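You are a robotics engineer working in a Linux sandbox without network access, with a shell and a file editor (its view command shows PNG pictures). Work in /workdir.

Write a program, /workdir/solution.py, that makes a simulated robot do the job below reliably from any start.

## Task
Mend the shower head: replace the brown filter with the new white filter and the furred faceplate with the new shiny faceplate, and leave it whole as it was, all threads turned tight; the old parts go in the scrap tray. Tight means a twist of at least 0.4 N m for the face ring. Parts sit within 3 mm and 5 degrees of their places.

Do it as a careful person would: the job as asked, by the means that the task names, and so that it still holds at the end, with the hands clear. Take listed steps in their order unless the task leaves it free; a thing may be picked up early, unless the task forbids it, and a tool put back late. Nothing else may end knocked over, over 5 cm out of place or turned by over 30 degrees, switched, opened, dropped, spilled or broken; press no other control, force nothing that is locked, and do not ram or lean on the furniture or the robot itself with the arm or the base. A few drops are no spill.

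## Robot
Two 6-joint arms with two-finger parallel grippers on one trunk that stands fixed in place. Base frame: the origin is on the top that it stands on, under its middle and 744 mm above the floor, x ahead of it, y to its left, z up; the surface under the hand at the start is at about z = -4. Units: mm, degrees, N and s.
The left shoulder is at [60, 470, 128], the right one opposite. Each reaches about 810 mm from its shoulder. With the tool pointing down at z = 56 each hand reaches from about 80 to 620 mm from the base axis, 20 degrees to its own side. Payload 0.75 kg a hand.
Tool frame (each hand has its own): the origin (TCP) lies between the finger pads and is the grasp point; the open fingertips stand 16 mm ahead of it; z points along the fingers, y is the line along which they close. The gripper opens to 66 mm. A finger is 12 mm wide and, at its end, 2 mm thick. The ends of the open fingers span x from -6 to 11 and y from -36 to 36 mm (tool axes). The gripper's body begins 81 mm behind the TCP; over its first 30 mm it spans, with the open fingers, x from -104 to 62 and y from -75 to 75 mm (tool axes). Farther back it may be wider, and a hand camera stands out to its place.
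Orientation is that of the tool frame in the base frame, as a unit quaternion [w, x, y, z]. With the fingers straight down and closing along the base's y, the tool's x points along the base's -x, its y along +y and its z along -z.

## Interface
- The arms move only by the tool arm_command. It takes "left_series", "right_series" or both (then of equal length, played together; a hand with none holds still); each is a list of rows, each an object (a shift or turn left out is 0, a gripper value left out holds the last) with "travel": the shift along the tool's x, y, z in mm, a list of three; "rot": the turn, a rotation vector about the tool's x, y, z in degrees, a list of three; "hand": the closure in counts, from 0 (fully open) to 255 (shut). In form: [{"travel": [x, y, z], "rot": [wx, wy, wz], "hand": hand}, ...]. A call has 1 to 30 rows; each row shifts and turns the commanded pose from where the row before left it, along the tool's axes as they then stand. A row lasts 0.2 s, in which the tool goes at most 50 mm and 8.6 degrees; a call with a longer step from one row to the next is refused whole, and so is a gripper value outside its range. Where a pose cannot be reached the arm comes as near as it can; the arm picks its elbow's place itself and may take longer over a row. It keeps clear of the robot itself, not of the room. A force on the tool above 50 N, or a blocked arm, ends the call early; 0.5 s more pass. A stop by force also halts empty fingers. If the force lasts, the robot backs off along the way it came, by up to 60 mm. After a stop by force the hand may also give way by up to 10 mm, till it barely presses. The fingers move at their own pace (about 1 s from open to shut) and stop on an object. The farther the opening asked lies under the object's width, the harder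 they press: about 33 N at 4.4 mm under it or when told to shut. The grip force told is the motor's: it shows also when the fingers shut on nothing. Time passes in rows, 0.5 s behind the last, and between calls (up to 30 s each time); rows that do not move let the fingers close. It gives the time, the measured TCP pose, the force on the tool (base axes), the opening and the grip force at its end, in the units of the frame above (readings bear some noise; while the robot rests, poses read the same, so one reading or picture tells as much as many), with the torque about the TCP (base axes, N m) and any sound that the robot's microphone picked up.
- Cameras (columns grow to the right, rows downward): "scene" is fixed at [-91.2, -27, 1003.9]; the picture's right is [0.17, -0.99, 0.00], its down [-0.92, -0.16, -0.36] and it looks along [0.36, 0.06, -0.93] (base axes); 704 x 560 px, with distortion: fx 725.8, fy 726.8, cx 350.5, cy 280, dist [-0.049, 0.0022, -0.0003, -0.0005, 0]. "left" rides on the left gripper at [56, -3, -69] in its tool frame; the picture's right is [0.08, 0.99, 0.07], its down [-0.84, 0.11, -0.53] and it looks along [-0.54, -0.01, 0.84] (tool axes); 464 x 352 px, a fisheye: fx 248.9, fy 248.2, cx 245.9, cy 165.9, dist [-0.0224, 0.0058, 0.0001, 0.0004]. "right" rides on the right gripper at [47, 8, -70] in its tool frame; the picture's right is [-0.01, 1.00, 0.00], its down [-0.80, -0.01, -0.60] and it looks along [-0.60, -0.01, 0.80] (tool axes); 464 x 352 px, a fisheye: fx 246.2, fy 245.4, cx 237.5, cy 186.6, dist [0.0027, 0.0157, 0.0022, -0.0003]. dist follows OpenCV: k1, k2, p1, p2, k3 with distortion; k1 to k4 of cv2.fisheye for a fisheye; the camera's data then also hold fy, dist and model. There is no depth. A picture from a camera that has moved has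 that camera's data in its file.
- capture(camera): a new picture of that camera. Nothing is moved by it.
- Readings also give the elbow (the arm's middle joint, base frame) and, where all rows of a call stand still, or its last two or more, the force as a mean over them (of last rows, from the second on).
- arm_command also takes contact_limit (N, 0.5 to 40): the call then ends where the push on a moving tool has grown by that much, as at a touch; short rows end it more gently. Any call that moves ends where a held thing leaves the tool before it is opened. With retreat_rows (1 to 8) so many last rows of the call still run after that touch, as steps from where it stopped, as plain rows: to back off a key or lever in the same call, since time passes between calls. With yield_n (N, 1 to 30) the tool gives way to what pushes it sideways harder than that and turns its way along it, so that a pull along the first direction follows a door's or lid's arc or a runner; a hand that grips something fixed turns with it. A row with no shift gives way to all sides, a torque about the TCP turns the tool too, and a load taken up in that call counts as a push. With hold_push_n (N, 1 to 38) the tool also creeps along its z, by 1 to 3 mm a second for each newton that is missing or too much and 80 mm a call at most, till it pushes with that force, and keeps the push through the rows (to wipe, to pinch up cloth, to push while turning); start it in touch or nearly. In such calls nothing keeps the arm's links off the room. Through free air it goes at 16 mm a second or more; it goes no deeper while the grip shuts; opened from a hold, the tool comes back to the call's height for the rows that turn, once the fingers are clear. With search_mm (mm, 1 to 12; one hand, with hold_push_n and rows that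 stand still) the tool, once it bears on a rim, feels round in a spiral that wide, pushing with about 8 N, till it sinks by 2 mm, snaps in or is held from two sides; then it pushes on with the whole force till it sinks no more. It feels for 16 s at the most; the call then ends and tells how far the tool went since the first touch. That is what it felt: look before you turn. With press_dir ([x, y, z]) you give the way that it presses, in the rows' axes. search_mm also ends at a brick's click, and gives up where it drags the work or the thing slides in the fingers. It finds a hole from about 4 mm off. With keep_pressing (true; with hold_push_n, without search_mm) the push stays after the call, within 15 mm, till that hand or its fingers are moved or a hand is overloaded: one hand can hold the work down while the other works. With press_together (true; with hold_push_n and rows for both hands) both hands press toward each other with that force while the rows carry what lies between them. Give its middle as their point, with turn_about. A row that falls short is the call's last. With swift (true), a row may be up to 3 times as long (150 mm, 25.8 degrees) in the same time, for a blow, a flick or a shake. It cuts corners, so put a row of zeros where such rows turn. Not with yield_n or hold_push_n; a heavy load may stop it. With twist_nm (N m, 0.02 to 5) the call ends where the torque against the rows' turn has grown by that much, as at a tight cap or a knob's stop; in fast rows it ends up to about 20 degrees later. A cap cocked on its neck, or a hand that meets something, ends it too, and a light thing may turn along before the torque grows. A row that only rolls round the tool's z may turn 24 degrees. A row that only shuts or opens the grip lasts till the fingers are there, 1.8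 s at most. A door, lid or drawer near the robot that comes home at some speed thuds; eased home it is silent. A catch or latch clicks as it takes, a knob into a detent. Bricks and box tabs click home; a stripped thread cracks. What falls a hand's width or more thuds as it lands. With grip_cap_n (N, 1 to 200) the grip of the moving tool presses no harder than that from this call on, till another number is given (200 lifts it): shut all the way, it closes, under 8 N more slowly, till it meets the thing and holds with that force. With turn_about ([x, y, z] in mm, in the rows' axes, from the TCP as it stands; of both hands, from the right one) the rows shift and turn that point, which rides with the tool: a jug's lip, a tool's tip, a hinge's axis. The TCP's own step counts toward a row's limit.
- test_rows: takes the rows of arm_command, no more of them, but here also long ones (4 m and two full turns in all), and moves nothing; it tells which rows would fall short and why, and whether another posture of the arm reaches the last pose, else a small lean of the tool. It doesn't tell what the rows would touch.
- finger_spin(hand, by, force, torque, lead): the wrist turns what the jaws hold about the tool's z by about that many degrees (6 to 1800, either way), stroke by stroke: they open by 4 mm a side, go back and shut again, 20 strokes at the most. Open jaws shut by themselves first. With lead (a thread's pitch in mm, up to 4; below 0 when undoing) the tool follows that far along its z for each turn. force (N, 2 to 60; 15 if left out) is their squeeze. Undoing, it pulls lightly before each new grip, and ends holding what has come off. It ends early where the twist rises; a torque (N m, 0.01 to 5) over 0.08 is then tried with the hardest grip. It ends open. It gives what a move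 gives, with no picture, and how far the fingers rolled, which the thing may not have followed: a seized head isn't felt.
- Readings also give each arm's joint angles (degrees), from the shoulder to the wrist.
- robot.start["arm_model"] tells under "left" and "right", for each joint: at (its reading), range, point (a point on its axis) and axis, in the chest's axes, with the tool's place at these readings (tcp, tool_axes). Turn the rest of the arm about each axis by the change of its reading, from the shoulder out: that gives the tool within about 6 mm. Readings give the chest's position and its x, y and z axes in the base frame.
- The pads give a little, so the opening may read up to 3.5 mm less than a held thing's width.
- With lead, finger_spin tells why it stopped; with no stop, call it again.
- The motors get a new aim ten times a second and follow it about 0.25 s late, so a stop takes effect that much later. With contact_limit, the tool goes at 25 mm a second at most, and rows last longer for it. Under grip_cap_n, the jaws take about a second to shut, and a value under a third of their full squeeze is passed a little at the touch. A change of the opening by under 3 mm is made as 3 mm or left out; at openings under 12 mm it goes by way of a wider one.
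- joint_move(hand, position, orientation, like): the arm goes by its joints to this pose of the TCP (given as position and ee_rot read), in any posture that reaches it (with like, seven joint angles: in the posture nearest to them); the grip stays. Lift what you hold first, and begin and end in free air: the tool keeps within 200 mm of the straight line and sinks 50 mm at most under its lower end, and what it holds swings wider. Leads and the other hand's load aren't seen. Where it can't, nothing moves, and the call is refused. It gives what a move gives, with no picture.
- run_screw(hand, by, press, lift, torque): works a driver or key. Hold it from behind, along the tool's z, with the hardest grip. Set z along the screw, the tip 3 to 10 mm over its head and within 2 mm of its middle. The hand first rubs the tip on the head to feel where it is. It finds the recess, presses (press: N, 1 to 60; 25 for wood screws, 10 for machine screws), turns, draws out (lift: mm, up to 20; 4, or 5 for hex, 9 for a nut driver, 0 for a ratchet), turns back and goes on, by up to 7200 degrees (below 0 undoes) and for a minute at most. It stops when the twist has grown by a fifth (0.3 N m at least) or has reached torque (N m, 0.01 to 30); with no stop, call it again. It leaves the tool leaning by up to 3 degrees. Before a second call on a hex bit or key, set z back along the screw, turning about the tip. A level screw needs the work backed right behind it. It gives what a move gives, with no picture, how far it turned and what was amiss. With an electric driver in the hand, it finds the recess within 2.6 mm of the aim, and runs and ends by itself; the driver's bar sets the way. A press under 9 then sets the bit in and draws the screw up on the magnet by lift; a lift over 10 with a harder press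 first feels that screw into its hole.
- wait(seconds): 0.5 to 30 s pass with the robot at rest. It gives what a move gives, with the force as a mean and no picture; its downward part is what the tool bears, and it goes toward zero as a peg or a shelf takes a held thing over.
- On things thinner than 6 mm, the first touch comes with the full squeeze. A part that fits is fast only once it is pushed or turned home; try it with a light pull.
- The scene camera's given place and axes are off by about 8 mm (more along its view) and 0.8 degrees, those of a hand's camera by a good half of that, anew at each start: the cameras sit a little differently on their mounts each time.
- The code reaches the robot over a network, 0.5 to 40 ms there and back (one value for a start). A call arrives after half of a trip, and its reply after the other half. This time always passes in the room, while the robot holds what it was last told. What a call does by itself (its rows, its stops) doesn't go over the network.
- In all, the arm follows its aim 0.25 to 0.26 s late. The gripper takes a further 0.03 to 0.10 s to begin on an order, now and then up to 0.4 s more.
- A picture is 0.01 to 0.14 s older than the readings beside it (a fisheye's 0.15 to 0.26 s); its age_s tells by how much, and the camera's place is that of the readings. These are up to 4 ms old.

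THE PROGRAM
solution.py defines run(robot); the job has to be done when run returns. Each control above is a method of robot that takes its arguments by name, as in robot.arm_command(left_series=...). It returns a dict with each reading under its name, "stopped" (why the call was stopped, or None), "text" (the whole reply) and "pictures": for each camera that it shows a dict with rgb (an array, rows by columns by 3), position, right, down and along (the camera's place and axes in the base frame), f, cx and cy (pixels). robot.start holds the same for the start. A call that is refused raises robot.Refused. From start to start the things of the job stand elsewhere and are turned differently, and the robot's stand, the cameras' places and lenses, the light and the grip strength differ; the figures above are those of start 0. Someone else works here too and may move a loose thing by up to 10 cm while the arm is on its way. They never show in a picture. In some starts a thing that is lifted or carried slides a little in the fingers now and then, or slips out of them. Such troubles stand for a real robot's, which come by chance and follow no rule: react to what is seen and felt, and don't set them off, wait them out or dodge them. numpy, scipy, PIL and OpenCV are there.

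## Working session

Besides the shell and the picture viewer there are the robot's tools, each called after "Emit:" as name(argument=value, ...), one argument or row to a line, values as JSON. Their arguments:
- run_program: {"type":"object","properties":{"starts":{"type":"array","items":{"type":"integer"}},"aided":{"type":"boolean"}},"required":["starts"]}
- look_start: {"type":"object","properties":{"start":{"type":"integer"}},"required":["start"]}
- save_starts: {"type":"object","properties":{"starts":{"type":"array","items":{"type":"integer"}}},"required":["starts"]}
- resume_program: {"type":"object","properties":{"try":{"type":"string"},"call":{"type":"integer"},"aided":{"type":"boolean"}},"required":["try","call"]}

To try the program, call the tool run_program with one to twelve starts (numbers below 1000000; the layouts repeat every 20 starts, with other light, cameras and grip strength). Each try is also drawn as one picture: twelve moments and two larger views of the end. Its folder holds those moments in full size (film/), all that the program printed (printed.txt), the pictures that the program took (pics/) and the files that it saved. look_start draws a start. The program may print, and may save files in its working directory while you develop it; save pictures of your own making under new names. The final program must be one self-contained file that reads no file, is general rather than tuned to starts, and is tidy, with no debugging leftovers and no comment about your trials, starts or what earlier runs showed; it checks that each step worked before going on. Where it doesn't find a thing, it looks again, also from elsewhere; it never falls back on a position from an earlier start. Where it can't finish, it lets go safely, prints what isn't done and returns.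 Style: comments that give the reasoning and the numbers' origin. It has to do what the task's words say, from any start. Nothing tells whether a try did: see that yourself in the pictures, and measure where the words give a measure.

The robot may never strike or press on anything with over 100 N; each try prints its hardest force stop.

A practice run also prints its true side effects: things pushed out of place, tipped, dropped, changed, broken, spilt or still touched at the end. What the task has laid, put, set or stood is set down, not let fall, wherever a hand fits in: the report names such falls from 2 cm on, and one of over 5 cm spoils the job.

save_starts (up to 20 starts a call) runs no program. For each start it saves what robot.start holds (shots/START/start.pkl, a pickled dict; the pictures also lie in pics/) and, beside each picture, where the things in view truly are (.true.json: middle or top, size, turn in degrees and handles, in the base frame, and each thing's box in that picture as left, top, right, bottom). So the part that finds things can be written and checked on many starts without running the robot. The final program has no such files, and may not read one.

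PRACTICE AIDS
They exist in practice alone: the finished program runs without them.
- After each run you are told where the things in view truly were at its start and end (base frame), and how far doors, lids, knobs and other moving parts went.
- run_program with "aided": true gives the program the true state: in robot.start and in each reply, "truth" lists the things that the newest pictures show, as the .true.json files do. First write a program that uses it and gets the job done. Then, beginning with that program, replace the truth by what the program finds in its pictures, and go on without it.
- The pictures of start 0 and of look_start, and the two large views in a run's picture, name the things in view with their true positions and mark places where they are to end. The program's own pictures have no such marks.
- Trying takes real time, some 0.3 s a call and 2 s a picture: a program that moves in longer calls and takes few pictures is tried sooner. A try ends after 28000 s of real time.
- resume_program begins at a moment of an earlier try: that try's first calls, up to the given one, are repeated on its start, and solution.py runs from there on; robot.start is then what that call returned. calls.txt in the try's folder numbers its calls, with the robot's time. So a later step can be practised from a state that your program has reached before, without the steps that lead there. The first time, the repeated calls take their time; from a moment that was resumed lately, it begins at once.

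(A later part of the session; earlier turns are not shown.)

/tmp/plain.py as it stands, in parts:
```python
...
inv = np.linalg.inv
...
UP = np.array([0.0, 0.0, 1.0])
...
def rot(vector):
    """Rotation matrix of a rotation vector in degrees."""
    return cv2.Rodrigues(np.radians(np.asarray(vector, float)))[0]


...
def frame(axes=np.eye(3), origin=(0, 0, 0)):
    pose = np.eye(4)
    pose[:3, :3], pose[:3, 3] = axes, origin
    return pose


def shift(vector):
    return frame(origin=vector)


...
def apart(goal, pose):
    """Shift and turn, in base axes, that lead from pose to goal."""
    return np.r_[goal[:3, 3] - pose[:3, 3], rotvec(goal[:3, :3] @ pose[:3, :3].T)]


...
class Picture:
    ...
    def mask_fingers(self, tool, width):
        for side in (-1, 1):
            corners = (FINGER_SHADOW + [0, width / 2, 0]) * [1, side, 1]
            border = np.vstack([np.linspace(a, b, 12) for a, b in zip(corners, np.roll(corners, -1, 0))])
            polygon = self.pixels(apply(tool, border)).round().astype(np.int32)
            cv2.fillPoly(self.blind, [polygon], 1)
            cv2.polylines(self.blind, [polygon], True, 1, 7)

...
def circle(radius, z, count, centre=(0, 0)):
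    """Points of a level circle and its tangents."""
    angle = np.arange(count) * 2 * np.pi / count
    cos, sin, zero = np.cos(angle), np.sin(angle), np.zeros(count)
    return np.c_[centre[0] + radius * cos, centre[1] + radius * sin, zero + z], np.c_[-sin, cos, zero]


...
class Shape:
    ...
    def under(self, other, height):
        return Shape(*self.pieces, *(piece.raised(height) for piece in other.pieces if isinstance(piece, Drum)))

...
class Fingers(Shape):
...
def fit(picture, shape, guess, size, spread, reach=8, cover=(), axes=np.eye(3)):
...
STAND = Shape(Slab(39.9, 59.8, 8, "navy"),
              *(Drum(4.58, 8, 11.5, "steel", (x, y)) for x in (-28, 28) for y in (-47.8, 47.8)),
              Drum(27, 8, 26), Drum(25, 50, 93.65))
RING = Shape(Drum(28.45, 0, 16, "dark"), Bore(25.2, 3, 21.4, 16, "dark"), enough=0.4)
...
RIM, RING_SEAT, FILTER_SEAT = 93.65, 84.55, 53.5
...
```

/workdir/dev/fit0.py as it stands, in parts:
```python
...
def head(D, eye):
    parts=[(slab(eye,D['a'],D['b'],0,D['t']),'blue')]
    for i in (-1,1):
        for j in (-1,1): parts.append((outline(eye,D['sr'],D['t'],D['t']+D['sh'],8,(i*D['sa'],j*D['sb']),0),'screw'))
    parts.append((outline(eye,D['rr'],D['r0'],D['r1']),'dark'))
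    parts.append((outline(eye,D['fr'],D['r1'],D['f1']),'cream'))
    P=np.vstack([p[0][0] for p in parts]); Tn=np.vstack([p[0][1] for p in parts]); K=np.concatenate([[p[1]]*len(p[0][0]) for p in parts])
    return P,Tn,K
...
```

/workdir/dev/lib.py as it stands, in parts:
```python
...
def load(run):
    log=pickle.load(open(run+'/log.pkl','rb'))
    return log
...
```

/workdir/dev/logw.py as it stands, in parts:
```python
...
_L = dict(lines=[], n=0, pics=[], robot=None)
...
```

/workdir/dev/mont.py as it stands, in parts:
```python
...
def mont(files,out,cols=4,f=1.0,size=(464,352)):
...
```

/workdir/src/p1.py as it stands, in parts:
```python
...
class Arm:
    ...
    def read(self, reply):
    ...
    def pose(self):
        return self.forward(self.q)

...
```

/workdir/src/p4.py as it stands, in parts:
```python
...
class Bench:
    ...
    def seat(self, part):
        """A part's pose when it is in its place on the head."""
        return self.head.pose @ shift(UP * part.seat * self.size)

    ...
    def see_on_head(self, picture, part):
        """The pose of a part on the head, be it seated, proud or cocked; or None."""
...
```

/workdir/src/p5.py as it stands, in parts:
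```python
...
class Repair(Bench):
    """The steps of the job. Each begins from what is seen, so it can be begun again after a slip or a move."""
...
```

Emit:
run_program(
  starts=[201,202,203,204,205,206,207,208,229,210],
)

```text
start 201: the program ran to its end; ended at 893 s after 418 calls; force stops 0; side effects: none; picture: runs/057_start201/film.png
truly, at the start (base frame, mm): white filter middle [258.0, -183.0, 16.0], turned -73.0 degrees; shiny faceplate middle [276.0, -79.0, 0.0], turned 134.0 degrees; face ring middle [183.0, -72.0, 76.0], turned -86.0 degrees; furred faceplate middle [183.0, -72.0, 86.0], turned -86.0 degrees; scrap top [216.0, 146.0, -5.0], turned -90.0 degrees; leaflet middle [435.0, -48.0, 123.0], turned -90.0 degrees; shower head body middle [183.0, -72.0, 38.0], turned -86.0 degrees; scrap tray middle [216.0, 146.0, 6.0], turned -90.0 degrees
truly, at the end (base frame, mm): white filter middle [183.0, -72.0, 65.0], turned -59.0 degrees; shiny faceplate middle [183.0, -72.0, 86.0], turned 62.0 degrees; face ring middle [183.0, -72.0, 76.0], turned -129.0 degrees; brown filter middle [217.0, 109.0, 20.0], turned -74.0 degrees; furred faceplate middle [218.0, 180.0, 4.0], turned -79.0 degrees; scrap top [216.0, 146.0, -5.0], turned -90.0 degrees; scrap tray middle [216.0, 146.0, 6.0], turned -90.0 degrees; shower head body middle [183.0, -72.0, 38.0], turned -89.0 degrees; leaflet middle [435.0, -48.0, 123.0], turned -90.0 degrees
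The white filter sits 1.0 mm from its place.
The face ring took a twist of 0.82 N m.
The shower head is mended.

start 202: the program ran to its end; ended at 828 s after 390 calls; force stops 0; side effects: none; picture: runs/057_start202/film.png
truly, at the start (base frame, mm): white filter middle [226.0, -263.0, 18.0], turned 164.0 degrees; shiny faceplate middle [170.0, -346.0, 2.0], turned 48.0 degrees; face ring middle [223.0, -14.0, 81.0], turned -87.0 degrees; furred faceplate middle [223.0, -14.0, 91.0], turned -87.0 degrees; scrap top [75.0, 242.0, -4.0], turned -102.0 degrees; leaflet middle [428.0, -42.0, 124.0], turned -99.0 degrees; shower head body middle [223.0, -14.0, 41.0], turned -87.0 degrees
truly, at the end (base frame, mm): shiny faceplate middle [222.0, -14.0, 91.0], turned 68.0 degrees; face ring middle [223.0, -14.0, 81.0], turned 141.0 degrees; brown filter middle [66.0, 204.0, 22.0], turned -100.0 degrees; furred faceplate middle [83.0, 278.0, 6.0], turned -95.0 degrees; scrap top [75.0, 241.0, -4.0], turned -102.0 degrees; scrap tray middle [75.0, 241.0, 6.0], turned -102.0 degrees; leaflet middle [428.0, -42.0, 124.0], turned -99.0 degrees; shower head body middle [223.0, -14.0, 41.0], turned -90.0 degrees
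The white filter sits 0.4 mm from its place.
The face ring took a twist of 0.75 N m.
The shower head is mended.

start 203: the program ran to its end; ended at 924 s after 432 calls; force stops 0; side effects: none; picture: runs/057_start203/film.png
truly, at the start (base frame, mm): white filter middle [233.0, -111.0, 28.0], turned -14.0 degrees; shiny faceplate middle [208.0, -194.0, 10.0], turned -124.0 degrees; face ring middle [322.0, 56.0, 94.0], turned -98.0 degrees; furred faceplate middle [322.0, 56.0, 106.0], turned -98.0 degrees; scrap top [213.0, 215.0, 4.0], turned -126.0 degrees; leaflet middle [514.0, -49.0, 130.0], turned -93.0 degrees; shower head body middle [322.0, 56.0, 52.0], turned -98.0 degrees; scrap tray middle [213.0, 215.0, 14.0], turned -126.0 degrees
truly, at the end (base frame, mm): shiny faceplate middle [323.0, 57.0, 106.0], turned -131.0 degrees; face ring middle [322.0, 56.0, 94.0], turned 163.0 degrees; brown filter middle [191.0, 187.0, 32.0], turned -82.0 degrees; furred faceplate middle [233.0, 242.0, 14.0], turned -141.0 degrees; scrap top [214.0, 214.0, 4.0], turned -126.0 degrees; scrap tray middle [214.0, 214.0, 14.0], turned -126.0 degrees; shower head body middle [322.0, 56.0, 52.0], turned -101.0 degrees; leaflet middle [514.0, -49.0, 130.0], turned -93.0 degrees
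The white filter sits 1.2 mm from its place.
The face ring took a twist of 0.89 N m.
The shower head is mended.

start 204: the program ran to its end; ended at 977 s after 462 calls; force stops 0; side effects: none; picture: runs/057_start204/film.png
truly, at the start (base frame, mm): white filter middle [326.0, -212.0, 17.0], turned -136.0 degrees; shiny faceplate middle [241.0, 31.0, 1.0], turned 150.0 degrees; face ring middle [348.0, 50.0, 80.0], turned -87.0 degrees; furred faceplate middle [348.0, 50.0, 91.0], turned -87.0 degrees; scrap top [228.0, 256.0, -4.0], turned -70.0 degrees; shower head body middle [348.0, 50.0, 40.0], turned -87.0 degrees; scrap tray middle [228.0, 256.0, 6.0], turned -70.0 degrees; leaflet middle [583.0, 70.0, 134.0], turned -88.0 degrees
truly, at the end (base frame, mm): shiny faceplate middle [348.0, 50.0, 91.0], turned 106.0 degrees; face ring middle [348.0, 50.0, 80.0], turned 128.0 degrees; brown filter middle [242.0, 222.0, 22.0], turned -52.0 degrees; furred faceplate middle [218.0, 290.0, 5.0], turned -97.0 degrees; scrap top [229.0, 256.0, -4.0], turned -70.0 degrees; scrap tray middle [229.0, 256.0, 6.0], turned -70.0 degrees; shower head body middle [348.0, 50.0, 40.0], turned -90.0 degrees
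Could not fit the white filter: the white filter is not where it was
The white filter sits 1.1 mm from its place.
The face ring took a twist of 0.76 N m.
The shower head is mended.

start 205: the program ran to its end; ended at 1473 s after 683 calls; force stops 0; side effects: sh body tipped; picture: runs/057_start205/film.png
truly, at the start (base frame, mm): white filter middle [258.0, -190.0, 25.0], turned -99.0 degrees; shiny faceplate middle [118.0, -45.0, 7.0], turned 39.0 degrees; face ring middle [217.0, -36.0, 93.0], turned -85.0 degrees; furred faceplate middle [217.0, -36.0, 104.0], turned -85.0 degrees; scrap top [190.0, 259.0, 1.0], turned -128.0 degrees; shower head body middle [217.0, -36.0, 49.0], turned -85.0 degrees; leaflet middle [472.0, 68.0, 137.0], turned -74.0 degrees; scrap tray middle [190.0, 259.0, 11.0], turned -128.0 degrees
truly, at the end (base frame, mm): shiny faceplate middle [225.0, -157.0, 29.0], turned -27.0 degrees; face ring middle [218.0, -166.0, 27.0], turned -33.0 degrees; brown filter middle [170.0, 229.0, 29.0], turned -76.0 degrees; furred faceplate middle [214.0, 285.0, 11.0], turned -130.0 degrees; scrap top [190.0, 258.0, 1.0], turned -128.0 degrees; scrap tray middle [190.0, 258.0, 11.0], turned -128.0 degrees; shower head body middle [193.0, -201.0, 21.0], turned 172.0 degrees; leaflet middle [489.0, 51.0, 137.0], turned -77.0 degrees
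The white filter sits 1.2 mm from its place.
Could not fit the shiny faceplate: the shiny faceplate is not where it was
The face ring took a twist of 0.81 N m.
Could not screw the face ring tight: the face ring is not on its seat
The face ring took a twist of 0.78 N m.
Could not screw the face ring tight: the face ring is not on its seat
The face ring took a twist of 0.78 N m.
Could not screw the face ring tight: the face ring is not on its seat
The face ring took a twist of 0.80 N m.
Could not screw the face ring tight: the face ring is not on its seat
Could not screw the face ring tight: the right arm fell short of its way
Not done: screw the face ring tight; take the hands away

start 206: the program ran to its end; ended at 984 s after 476 calls; force stops 0; side effects: none; picture: runs/057_start206/film.png
truly, at the start (base frame, mm): white filter middle [187.0, -263.0, 19.0], turned 57.0 degrees; shiny faceplate middle [190.0, 55.0, 2.0], turned 179.0 degrees; face ring middle [310.0, 56.0, 81.0], turned -98.0 degrees; furred faceplate middle [310.0, 56.0, 91.0], turned -98.0 degrees; scrap top [270.0, 304.0, -3.0], turned -97.0 degrees; leaflet middle [476.0, -71.0, 128.0], turned -91.0 degrees; shower head body middle [310.0, 56.0, 41.0], turned -98.0 degrees; scrap tray middle [270.0, 304.0, 6.0], turned -97.0 degrees
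truly, at the end (base frame, mm): shiny faceplate middle [310.0, 56.0, 91.0], turned -151.0 degrees; face ring middle [310.0, 56.0, 81.0], turned 170.0 degrees; brown filter middle [268.0, 265.0, 23.0], turned -59.0 degrees; furred faceplate middle [276.0, 339.0, 6.0], turned -129.0 degrees; scrap top [270.0, 304.0, -3.0], turned -97.0 degrees; scrap tray middle [270.0, 304.0, 6.0], turned -97.0 degrees; shower head body middle [310.0, 56.0, 41.0], turned -101.0 degrees; leaflet middle [476.0, -71.0, 128.0], turned -91.0 degrees
The white filter sits 1.4 mm from its place.
Could not fit the shiny faceplate: the shiny faceplate is not where it was
The face ring took a twist of 0.75 N m.
The shower head is mended.

start 207: the program ran to its end; ended at 898 s after 417 calls; force stops 0; side effects: none; picture: runs/057_start207/film.png
truly, at the start (base frame, mm): white filter middle [170.0, -283.0, 22.0], turned -7.0 degrees; shiny faceplate middle [125.0, -9.0, 6.0], turned 65.0 degrees; face ring middle [222.0, -30.0, 85.0], turned -96.0 degrees; furred faceplate middle [222.0, -30.0, 96.0], turned -96.0 degrees; scrap top [139.0, 192.0, 1.0], turned -115.0 degrees; leaflet middle [425.0, -73.0, 134.0], turned -86.0 degrees; shower head body middle [222.0, -30.0, 45.0], turned -96.0 degrees; scrap tray middle [139.0, 192.0, 11.0], turned -115.0 degrees
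truly, at the end (base frame, mm): white filter middle [222.0, -30.0, 73.0], turned -1.0 degrees; shiny faceplate middle [222.0, -31.0, 96.0], turned 108.0 degrees; face ring middle [222.0, -30.0, 85.0], turned -149.0 degrees; brown filter middle [125.0, 159.0, 27.0], turned -99.0 degrees; furred faceplate middle [155.0, 222.0, 10.0], turned -139.0 degrees; scrap top [140.0, 191.0, 1.0], turned -115.0 degrees; scrap tray middle [140.0, 191.0, 11.0], turned -115.0 degrees; leaflet middle [425.0, -73.0, 134.0], turned -86.0 degrees; shower head body middle [222.0, -30.0, 45.0], turned -99.0 degrees
The white filter sits 0.8 mm from its place.
The face ring took a twist of 0.74 N m.
The shower head is mended.

start 208: the program ran to its end; ended at 936 s after 450 calls; force stops 0; side effects: none; picture: runs/057_start208/film.png
truly, at the start (base frame, mm): white filter middle [96.0, 6.0, 22.0], turned -99.0 degrees; shiny faceplate middle [108.0, -262.0, 5.0], turned 129.0 degrees; face ring middle [241.0, -11.0, 88.0], turned -103.0 degrees; furred faceplate middle [241.0, -11.0, 100.0], turned -103.0 degrees; scrap top [269.0, 243.0, -2.0], turned -136.0 degrees; leaflet middle [496.0, -155.0, 120.0], turned -93.0 degrees; scrap tray middle [269.0, 243.0, 8.0], turned -136.0 degrees; shower head body middle [241.0, -11.0, 46.0], turned -103.0 degrees
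truly, at the end (base frame, mm): white filter middle [241.0, -10.0, 76.0], turned -42.0 degrees; shiny faceplate middle [241.0, -11.0, 100.0], turned 110.0 degrees; face ring middle [241.0, -11.0, 88.0], turned -97.0 degrees; brown filter middle [247.0, 219.0, 26.0], turned -84.0 degrees; furred faceplate middle [292.0, 267.0, 8.0], turned -11.0 degrees; scrap top [270.0, 242.0, -2.0], turned -136.0 degrees; scrap tray middle [270.0, 242.0, 8.0], turned -136.0 degrees; leaflet middle [496.0, -155.0, 120.0], turned -93.0 degrees; shower head body middle [241.0, -11.0, 46.0], turned -106.0 degrees
The white filter sits 1.3 mm from its place.
The face ring took a twist of 0.75 N m.
The shower head is mended.

start 229: the program ran to its end; ended at 923 s after 440 calls; force stops 0; side effects: none; picture: runs/057_start229/film.png
truly, at the start (base frame, mm): white filter middle [300.0, -112.0, 28.0], turned 27.0 degrees; shiny faceplate middle [334.0, -219.0, 10.0], turned 86.0 degrees; face ring middle [292.0, 12.0, 98.0], turned -88.0 degrees; furred faceplate middle [292.0, 12.0, 109.0], turned -88.0 degrees; scrap top [184.0, 282.0, 4.0], turned -67.0 degrees; shower head body middle [292.0, 12.0, 53.0], turned -88.0 degrees; leaflet middle [502.0, 122.0, 128.0], turned -103.0 degrees; scrap tray middle [184.0, 282.0, 14.0], turned -67.0 degrees
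truly, at the end (base frame, mm): shiny faceplate middle [292.0, 13.0, 109.0], turned 102.0 degrees; face ring middle [292.0, 12.0, 98.0], turned -11.0 degrees; brown filter middle [200.0, 246.0, 32.0], turned -33.0 degrees; furred faceplate middle [169.0, 317.0, 14.0], turned -91.0 degrees; scrap top [184.0, 282.0, 4.0], turned -67.0 degrees; scrap tray middle [184.0, 282.0, 14.0], turned -67.0 degrees; leaflet middle [502.0, 122.0, 128.0], turned -103.0 degrees; shower head body middle [292.0, 12.0, 53.0], turned -91.0 degrees
The white filter sits 0.6 mm from its place.
The face ring took a twist of 0.76 N m.
The shower head is mended.

start 210: the program ran to its end; ended at 889 s after 425 calls; force stops 0; side effects: none; picture: runs/057_start210/film.png
truly, at the start (base frame, mm): white filter middle [127.0, -233.0, 23.0], turned -105.0 degrees; shiny faceplate middle [247.0, -295.0, 4.0], turned 64.0 degrees; face ring middle [290.0, -58.0, 92.0], turned -105.0 degrees; furred faceplate middle [290.0, -58.0, 104.0], turned -105.0 degrees; scrap top [264.0, 241.0, -2.0], turned -133.0 degrees; shower head body middle [290.0, -58.0, 48.0], turned -105.0 degrees; leaflet middle [547.0, -30.0, 126.0], turned -103.0 degrees; scrap tray middle [264.0, 241.0, 8.0], turned -133.0 degrees
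truly, at the end (base frame, mm): shiny faceplate middle [291.0, -58.0, 104.0], turned 76.0 degrees; face ring middle [290.0, -58.0, 92.0], turned -107.0 degrees; brown filter middle [240.0, 217.0, 27.0], turned -69.0 degrees; furred faceplate middle [289.0, 266.0, 8.0], turned -168.0 degrees; scrap top [264.0, 241.0, -2.0], turned -133.0 degrees; scrap tray middle [264.0, 241.0, 8.0], turned -133.0 degrees; shower head body middle [290.0, -58.0, 48.0], turned -108.0 degrees
The white filter sits 1.4 mm from its place.
The face ring took a twist of 0.85 N m.
The shower head is mended.
```

View /workdir/runs/057_start205/film.png

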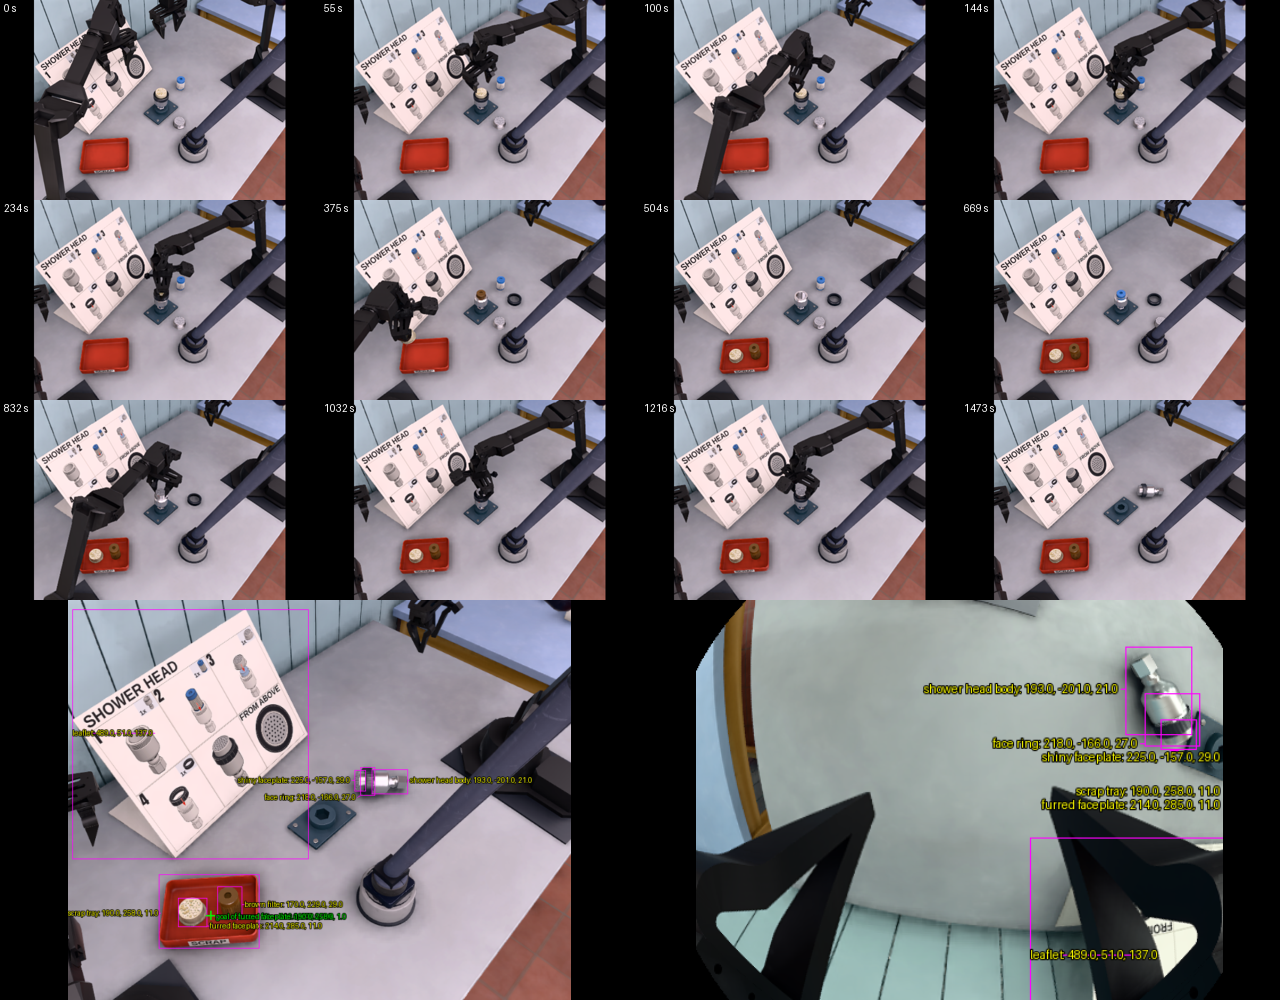

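```bash
cd /workdir && ls runs/057_start205/pics | grep png | tr '\n' ' '; grep -n "wait\|joint_move" runs/057_start205/calls.txt; cat dev/show.py dev/logw.py dev/e5.py dev/e6.py dev/res.py dev/lib.py dev/fits.py; cat lg.sh sm.sh
```

```text
000_left.png 000_right.png 000_scene.png 006_left.png 007_right.png 008_scene.png 010_right.png 013_right.png 015_right.png 017_right.png 020_right.png 024_right.png 026_right.png 030_right.png 033_right.png 037_right.png 042_left.png 044_left.png 047_left.png 049_left.png 053_left.png 056_left.png 060_left.png 062_left.png 066_left.png 069_scene.png 070_scene.png 071_scene.png 073_left.png 079_right.png 081_right.png 083_right.png 098_right.png 118_right.png 129_right.png 137_right.png 145_right.png 153_right.png 162_right.png 168_right.png 170_right.png 178_right.png 183_left.png 185_left.png 187_left.png 196_left.png 197_left.png 199_left.png 200_left.png 207_left.png 213_right.png 223_left.png 225_left.png 227_left.png 245_left.png 246_left.png 248_left.png 249_left.png 257_left.png 267_right.png 269_scene.png 272_right.png 276_right.png 278_right.png 280_right.png 288_right.png 290_right.png 292_right.png 318_right.png 320_right.png 337_right.png 339_right.png 341_scene.png 344_right.png 349_left.png 351_left.png 363_right.png 365_scene.png 368_left.png 372_left.png 378_left.png 382_left.png 388_right.png 392_right.png 395_right.png 398_right.png 403_left.png 405_left.png 407_left.png 415_left.png 417_left.png 419_left.png 430_left.png 434_right.png 436_right.png 438_right.png 440_right.png 447_right.png 449_right.png 452_right.png 466_right.png 482_right.png 496_right.png 514_right.png 529_right.png 539_right.png 560_right.png 571_right.png 574_right.png 576_right.png 578_right.png 589_right.png 605_right.png 616_right.png 619_right.png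 621_right.png 623_right.png 643_right.png 656_right.png 667_right.png 671_right.png 673_right.png 675_right.png 685_right.png 700_right.png 710_right.png 712_right.png 714_right.png 723_right.png 725_right.png 1:1 0.8 s joint_move
3:3 5.1 s joint_move
310:310 642.4 s wait
311:311 643.1 s joint_move
312:312 644.7 s wait
313:313 645.4 s joint_move
483:483 1127.6 s joint_move
508:508 1165.0 s wait
509:509 1165.8 s joint_move
510:510 1167.3 s wait
511:511 1168.1 s joint_move
531:531 1206.5 s joint_move
552:552 1240.6 s wait
553:553 1241.3 s joint_move
554:554 1242.9 s wait
555:555 1243.6 s joint_move
584:584 1292.5 s joint_move
602:602 1322.8 s wait
603:603 1323.6 s joint_move
604:604 1325.1 s wait
605:605 1325.9 s joint_move
625:625 1364.0 s joint_move
645:645 1397.4 s wait
646:646 1398.1 s joint_move
647:647 1399.7 s wait
648:648 1400.5 s joint_move
670:670 1444.3 s wait
671:671 1445.0 s joint_move
672:672 1446.6 s wait
673:673 1447.4 s joint_move
# show.py cols scale run:n[,n...] ...   (run like 014_start5)
import sys,pickle,cv2,numpy as np
sys.path.insert(0,'/workdir/dev'); from mont import mont
ims=[]
for a in sys.argv[3:]:
    run,ns=a.split(':'); log=pickle.load(open('/workdir/runs/'+run+'/log.pkl','rb'))
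    for n in ns.split(','):
        n=int(n)%len(log)
        while not log[n][2]['pictures']: n+=1
        p=list(log[n][2]['pictures'].values())[0]; im=cv2.imdecode(p['rgb'],1)[...,::-1].copy()
        cv2.putText(im,'%s:%d'%(run,n),(4,16),0,.55,(0,255,255),1); ims.append(im)
mont(ims,'/workdir/v/a.png',int(sys.argv[1]),float(sys.argv[2]))

import pickle, os, traceback
np.set_printoptions(precision=2, suppress=True, linewidth=220)
_L = dict(lines=[], n=0, pics=[], robot=None)
def LOG(*a):
    _L['lines'].append('%d ' % _L['n'] + ' '.join(' '.join(('%.2f' % x if isinstance(x, float) else str(x)).split()) for x in a))
def DBG(v): _L.setdefault('dbg', []).append(v)
def DRAW(picture, points, targets, share, pose=None, size=1):
    _L['fit'] = (picture.pose.copy(), cv2.imencode('.png', picture.blind)[1], pose, size, share)
    _L['last'] = (picture, picture.project(points), targets, share)
def KEEP(tag=''):
    if 'last' not in _L: return
    picture, uv, targets, share = _L.pop('last'); z = 2; _L['pics'].append((_L['n'], tag, *_L['fit']))
    im = cv2.resize(picture.rgb[..., ::-1].astype(np.uint8), None, fx=z, fy=z, interpolation=cv2.INTER_CUBIC)
    cs, _ = cv2.findContours(cv2.resize(picture.blind, None, fx=z, fy=z), cv2.RETR_LIST, cv2.CHAIN_APPROX_SIMPLE); cv2.drawContours(im, cs, -1, (0, 160, 160), 1)
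    for b in targets: cv2.circle(im, tuple(int(v) for v in (b + .5) * z), 1, (0, 0, 255), -1)
    for a in uv: cv2.circle(im, tuple(int(v) for v in (a + .5) * z), 1, (0, 255, 0), -1)
    cv2.putText(im, '%s %.2f' % (tag, share), (5, 690), 0, 1, (0, 255, 255), 2)
    cv2.imwrite('fit_%04d_%s.jpg' % (_L['n'], tag.replace(' ', '_')), im, [1, 88])
class Logged:
    def __init__(s, robot):
        s._r, s.start, s.Refused, s.log = robot, robot.start, robot.Refused, [('start', {}, robot.start)]
        s.truth = {t['name']: t for t in robot.start.get('truth') or []}; _L['robot'] = s
    def __getattr__(s, name):
        def f(**kw):
            r = getattr(s._r, name)(**kw); _L['n'] += 1
            keep = dict(r)
            keep['pictures'] = {c: dict(p, rgb=cv2.imencode('.png', np.asarray(p['rgb']))[1]) for c, p in (r.get('pictures') or {}).items()}
            s.log.append((name, kw, keep))
            if name == 'capture': s.truth.update({t['name']: t for t in r.get('truth') or []})
            extra = {k: v for k, v in r.items() if v and not k.startswith(('left_', 'right_', 'chest', 'left joints', 'right joints')) and k not in ('text', 'clock', 'truth', 'pictures', 'taken', 'stops so far')}
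            if extra: LOG('  !', name, r.get('clock'), extra)
            return r
        return f
    def save(s):
        pickle.dump(_L['pics'], open('fits.pkl', 'wb')); pickle.dump(s.log, open('log.pkl', 'wb')); open('log.txt', 'w').write('\n'.join(_L['lines']) + '\n')
def TRUE(*names):
    r = _L['robot']
    if not r.truth: return
    r.capture(camera='scene')
    LOG('  truth', [(n, t['centre'], t['yaw'], t['tilt']) for n, t in r.truth.items() if any(m in n for m in names) and 'centre' in t])
def run(robot):
    robot = Logged(robot)
    try: main(robot)
    except BaseException:
        LOG(traceback.format_exc()); print("CRASH", traceback.format_exc().split("\n")[-2])
    finally: robot.save()
import base64, zlib
def CHECKPOINT(B, name):
    def plain(o, skip): return {k: v for k, v in vars(o).items() if k not in skip}
    st = dict(arms=[dict(plain(a, ('robot', 'reply', 'load')), load=a.load and B.parts.index(a.load)) for a in B.arms],
              parts=[dict(pose=p.pose, in_hand=p.in_hand) for p in B.parts], step=name,
              bench={k: getattr(B, k) for k in ('size', 'scene_error', 'leaflet', 'tray_walls', 'tray', 'tray_half')})
    open('state_%d.b64' % _L['n'], 'wb').write(base64.b64encode(zlib.compress(pickle.dumps(st)))); LOG('STEP', name)
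def STEPS(steps):
    return steps[[n for n, _ in steps].index(_L['step']):] if 'step' in _L else steps
def restore(robot):
    st = pickle.loads(zlib.decompress(base64.b64decode(STATE)))
    class Fake: start = pickle.loads(zlib.decompress(base64.b64decode(START)))
    B = Repair(Fake); B.robot = robot; vars(B).update(st['bench']); _L['step'] = st['step']
    for p, d in zip(B.parts, st['parts']): vars(p).update(d)
    r = robot.wait(seconds=0.5)
    for a, d in zip(B.arms, st['arms']): vars(a).update(d); a.robot = robot; a.load = a.load and B.parts[a.load]; a.read(r)
    return B
def RING_LIFT(self): return (self.ring_arm.pose @ self.ring.in_hand)[2, 3] - self.seat(self.ring)[2, 3]
def main(robot):
    Repair(robot).mend(); LOG('END')
def main(robot):
    restore(robot).mend(); LOG('END')
# res.py run n main.py : build solution with embedded state
import sys,pickle,base64,zlib,os
run,n,main=sys.argv[1:4]
st=pickle.load(open(f'/workdir/runs/{run}/log.pkl','rb'))[0][2]
if 'arm_model' not in st: st=pickle.load(open('/workdir/shots/0/start.pkl','rb'))
st=dict(st,pictures={c:{k:v for k,v in p.items() if k!='rgb'} for c,p in st['pictures'].items()})
open('/tmp/state.py','w').write('STATE=%r\nSTART=%r\n'%(open(f'/workdir/runs/{run}/state_{n}.b64').read(),base64.b64encode(zlib.compress(pickle.dumps(st)))))
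os.system('/workdir/mk.sh /tmp/state.py '+main)
import sys; sys.path.insert(0,'/workdir/dev')
import glob
for f in ('src/p0.py','src/p2.py','src/p1.py',*sorted(glob.glob('/workdir/src/p[3-9].py')),'dev/logw.py'):
    f=f if f[0]=='/' else '/workdir/'+f
    exec(compile(open(f).read(),f,'exec'))
from mont import mont
def load(run):
    log=pickle.load(open(run+'/log.pkl','rb'))
    return log
def pic(entry,cam=None):
    ps=entry[2]['pictures']; p=ps[cam] if cam else list(ps.values())[0]
    return Picture(dict(p,rgb=cv2.imdecode(p['rgb'],1)) if p['rgb'].ndim<3 else p)
def bench(run,n):
    import base64,zlib
    class Fake: start=pickle.load(open('/workdir/runs/%s/log.pkl'%run,'rb'))[0][2]
    st=pickle.loads(zlib.decompress(base64.b64decode(open('/workdir/runs/%s/state_%d.b64'%(run,n)).read())))
    B=Repair(Fake); vars(B).update(st['bench'])
    for p,dd in zip(B.parts,st['parts']): vars(p).update(dd)
    for a,dd in zip(B.arms,st['arms']): vars(a).update(dd)
    return B
import cv2,glob,sys
sys.path.insert(0,'/workdir/dev'); from mont import mont
ns=[int(n) for n in sys.argv[4].split(',')]
fs=[f for f in sorted(glob.glob('/workdir/runs/%s*/fit_*'%sys.argv[3])) if int(f.split('fit_')[1][:4]) in ns]
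mont(fs,'/workdir/v/a.png',int(sys.argv[1]),float(sys.argv[2]))
#!/bin/bash
D=${2:-$(ls -d /workdir/runs/* | tail -1)}
awk -v n=$1 '$1>=n' $D/log.txt | sed -E "s/see [0-9.]+ [0-9]+ \[[^]]*\] tool in head//; s/[(),']//g; s/\.0\b//g; s/furred faceplate/P/; s/shower head body/B/; s/face ring/R/; s/\b0\./\./g" | cut -c1-220
#!/bin/bash
for d in /workdir/runs/$1_*; do echo "== ${d##*/}"; /workdir/lg.sh 0 $d | grep -E "${2:-TROUBLE|slid|hooked|orbit|tight |Traceback|settle}" | grep -v STEP | cut -c1-150; done
```

```bash
cd /workdir && cat dev/mont.py; awk '$1>=470' runs/057_start205/calls.txt | grep -v arm_command | tr '\n' ';'; python3 - <<'EOF'
import sys; sys.path.insert(0,'dev')
from mont import mont
d='runs/057_start205/pics/'
mont([d+'%s_right.png'%n for n in (539,560,571,605,656,700,710,723,725)],'v/a.png',3,1.0)
EOF
```

```text
import sys,cv2,numpy as np,os
def mont(files,out,cols=4,f=1.0,size=(464,352)):
    ims=[]
    for p in files:
        im=cv2.imread(p) if isinstance(p,str) else p
        im=cv2.resize(im,(int(size[0]*f),int(size[1]*f)),interpolation=cv2.INTER_CUBIC if f>1 else cv2.INTER_AREA)
        if isinstance(p,str): cv2.putText(im,os.path.basename(p)[:-4],(4,14),0,.5,(0,255,255),1)
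        ims.append(im)
    while len(ims)%cols: ims.append(np.zeros_like(ims[0]))
    cv2.imwrite(out,np.vstack([np.hstack(ims[i:i+cols]) for i in range(0,len(ims),cols)]))
if __name__=='__main__':
    mont(sys.argv[3:],'/workdir/v/a.png',int(sys.argv[1]),float(sys.argv[2]))
477 1115.4 s capture;483 1127.6 s joint_move;487 1136.0 s capture;507 1163.1 s capture;508 1165.0 s wait;509 1165.8 s joint_move;510 1167.3 s wait;511 1168.1 s joint_move;518 1183.4 s capture;521 1192.2 s capture;523 1193.8 s capture;525 1196.2 s capture;531 1206.5 s joint_move;535 1216.2 s capture;551 1238.6 s capture;552 1240.6 s wait;553 1241.3 s joint_move;554 1242.9 s wait;555 1243.6 s joint_move;562 1259.0 s capture;565 1267.6 s capture;567 1269.1 s capture;569 1271.5 s capture;584 1292.5 s joint_move;588 1302.2 s capture;601 1320.9 s capture;602 1322.8 s wait;603 1323.6 s joint_move;604 1325.1 s wait;605 1325.9 s joint_move;612 1341.2 s capture;615 1349.8 s capture;617 1351.4 s capture;619 1353.8 s capture;625 1364.0 s joint_move;629 1374.5 s capture;644 1395.5 s capture;645 1397.4 s wait;646 1398.1 s joint_move;647 1399.7 s wait;648 1400.5 s joint_move;654 1415.1 s capture;656 1416.6 s capture;658 1419.0 s capture;666 1436.3 s capture;668 1439.9 s capture;670 1444.3 s wait;671 1445.0 s joint_move;672 1446.6 s wait;673 1447.4 s joint_move;
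```

View /workdir/v/a.png

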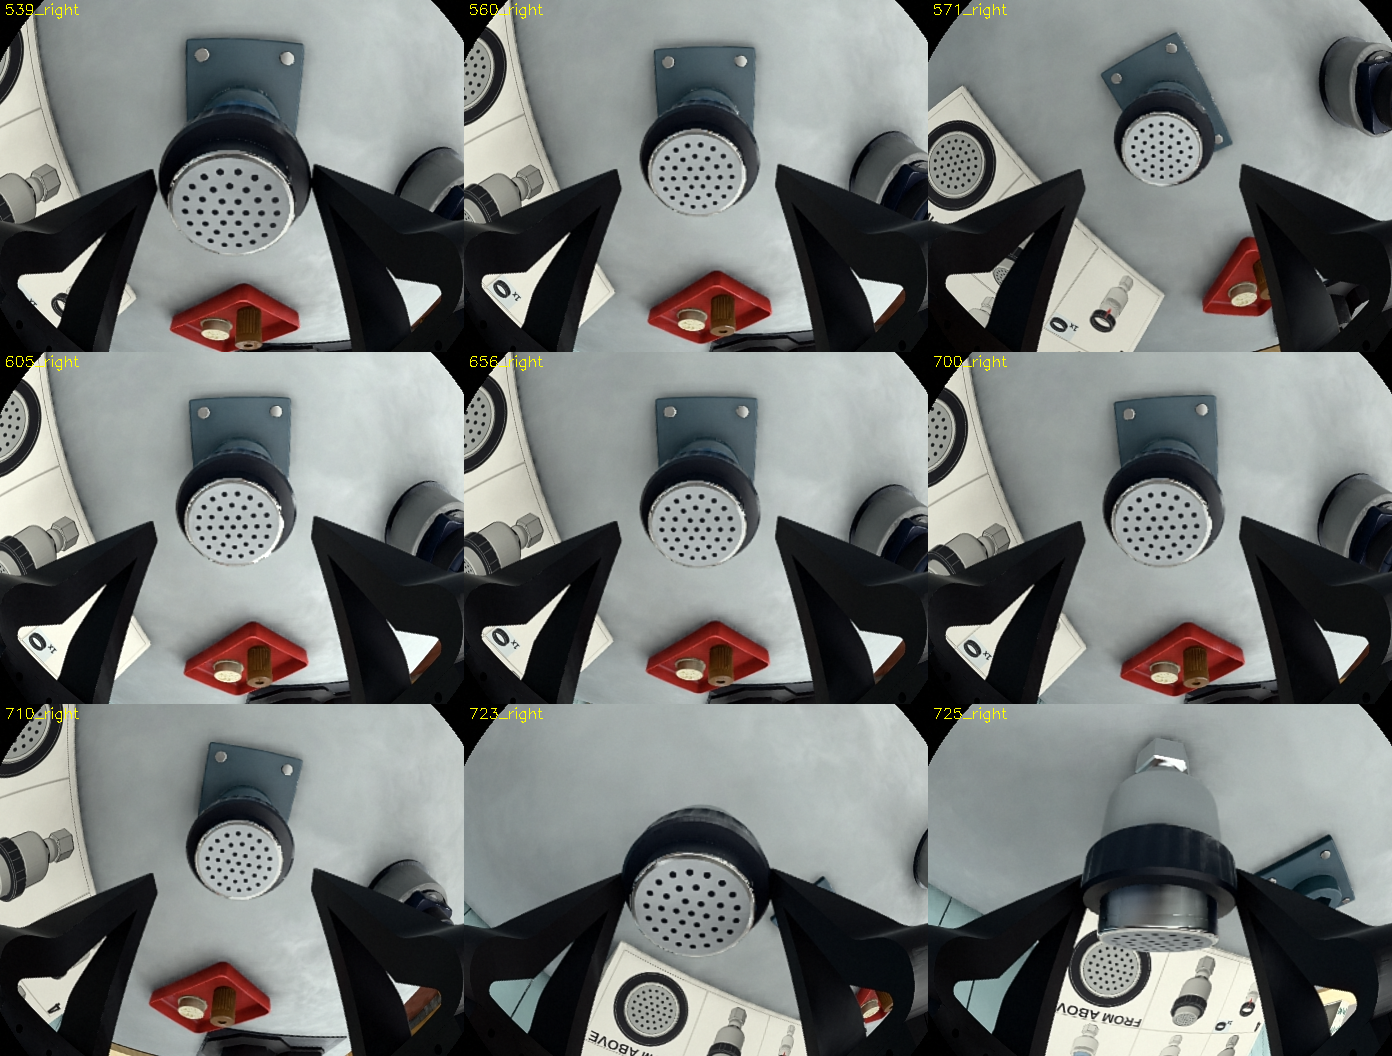

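```bash
cd /workdir && cat runs/057_start205/pics/560_right.json; cat > dev/off.py <<'EOF'
exec(open('/workdir/dev/lib.py').read())
import json
def png(path):
    d=json.load(open(path[:-4]+'.json')); d['rgb']=cv2.imread(path)[...,::-1]
    return d
def bare():
    class Fake: start=pickle.load(open('/workdir/shots/0/start.pkl','rb'))
    return Repair(Fake)
def located(B,path,xy,z,yaw,size,width=66):
    "picture with its pose corrected by the stand"
    p=Picture(png(path)); B.size=size; B.head.pose=frame(rot(UP*yaw),[*xy,z])
    arm=B.right if 'right' in path else B.left
    tool=p.pose@inv(arm.mount)
    f=fit(p,Fingers(width),tool,1,[8,8,8,3,3,3],reach=30)
    p.mask_fingers(inv(p.pose)@f.pose,width)
    best=max((fit(p,STAND.under(RING,RING_SEAT),shift(o)@B.head.pose,size,[20,20,20,4,4,6],reach=30) for o in np.vstack([[0,0,0],circle(12,0,6)[0]])),key=lambda s:s.share)
    p.pose=B.head.pose@inv(best.pose)@p.pose
    return p,best.share,f.share
EOF
cat > /tmp/t.py <<'EOF'
exec(open('/workdir/dev/off.py').read())
import os; os.chdir('/tmp')
B=bare()
for n in (560,571,605,616,656,667,700,710):
    p,s,fs=located(B,'/workdir/runs/057_start205/pics/%d_right.png'%n,(217,-36),-3,5,1.035)
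    B.new_plate.pose=B.seat(B.new_plate); B.new_filter.pose=B.seat(B.new_filter)
    _L['n']=n; _L['lines']=[]
    r=B.see_on_head(p,B.ring)
    print(n,round(s,2),round(fs,2),_L['lines'], None if r is None else apart(r,B.seat(B.ring))[:3])
EOF
python3 /tmp/t.py; grep -h "tint face ring" runs/0[345]*/log.txt | awk '{print $NF}' | sort -n | tr '\n' ' '
```

```text
{"position": [214.2, -87.4, 207.7], "right": [-0.9954, -0.0656, -0.0703], "down": [-0.0916, 0.8697, 0.4851], "along": [0.0293, 0.4892, -0.8716], "f": 243.9, "cx": 237.3, "cy": 184.2, "fy": 243.2, "dist": [-0.0353, 0.0186, -0.0019, -0.0008], "model": "fisheye", "age_s": 0.183}560 0.83 1.0 ['560 recognised face ring [0.79] 37 (array([217., -36., 92.]), 1)', '560 tint face ring 0.95'] [-0.12  0.15 -0.39]
571 0.86 0.99 ['571 recognised face ring [0.8] 41 (array([217., -36., 93.]), 1)', '571 tint face ring 1.00'] [ 0.03  0.05 -0.09]
605 0.8 1.0 ['605 recognised face ring [0.74 0.77] 35 (array([217., -36., 93.]), 1)', '605 tint face ring 0.86'] [-0.17  0.13 -0.24]
616 0.81 1.0 ['616 recognised face ring [0.62 0.73] 40 (array([217., -35., 97.]), 16)', '616 tint face ring 0.74'] [ 0.86 -1.64  4.95]
656 0.82 1.0 ['656 recognised face ring [0.79] 37 (array([217., -36., 93.]), 1)', '656 tint face ring 0.89'] [-0.11  0.14 -0.24]
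667 0.89 1.0 ['667 recognised face ring [0.84] 43 (array([217., -36., 92.]), 0)', '667 tint face ring 1.00'] [ 0.04  0.   -0.33]
700 0.81 1.0 ['700 recognised face ring [0.77] 36 (array([217., -36., 93.]), 1)', '700 tint face ring 0.91'] [-0.03  0.1  -0.17]
710 0.88 0.99 ['710 recognised face ring [0.82] 41 (array([217., -36., 93.]), 1)', '710 tint face ring 0.77'] [-0.13  0.08 -0.28]
0.77 0.79 0.81 0.98 1.00 1.00 1.00 1.00 1.00 1.00 1.00 1.00 
```

```bash
cd /workdir && ls runs/057_start205/film; python3 - <<'EOF'
import sys,glob; sys.path.insert(0,'dev')
from mont import mont
d='runs/057_start205/pics/'
mont([glob.glob(d+'%s_*.png'%n)[0] for n in ('000',269,341,344,349,351,363,365,368,372,378,382,388,392,395,398,403,405,407,415)],'v/a.png',5,0.7)
mont(sorted(glob.glob('runs/057_start205/film/*'))[:12],'v/b.png',4,0.9)
EOF
```

```text
00_0s.png
01_55s.png
02_100s.png
03_144s.png
04_234s.png
05_375s.png
06_504s.png
07_669s.png
08_832s.png
09_1032s.png
10_1216s.png
11_1473s.png
```

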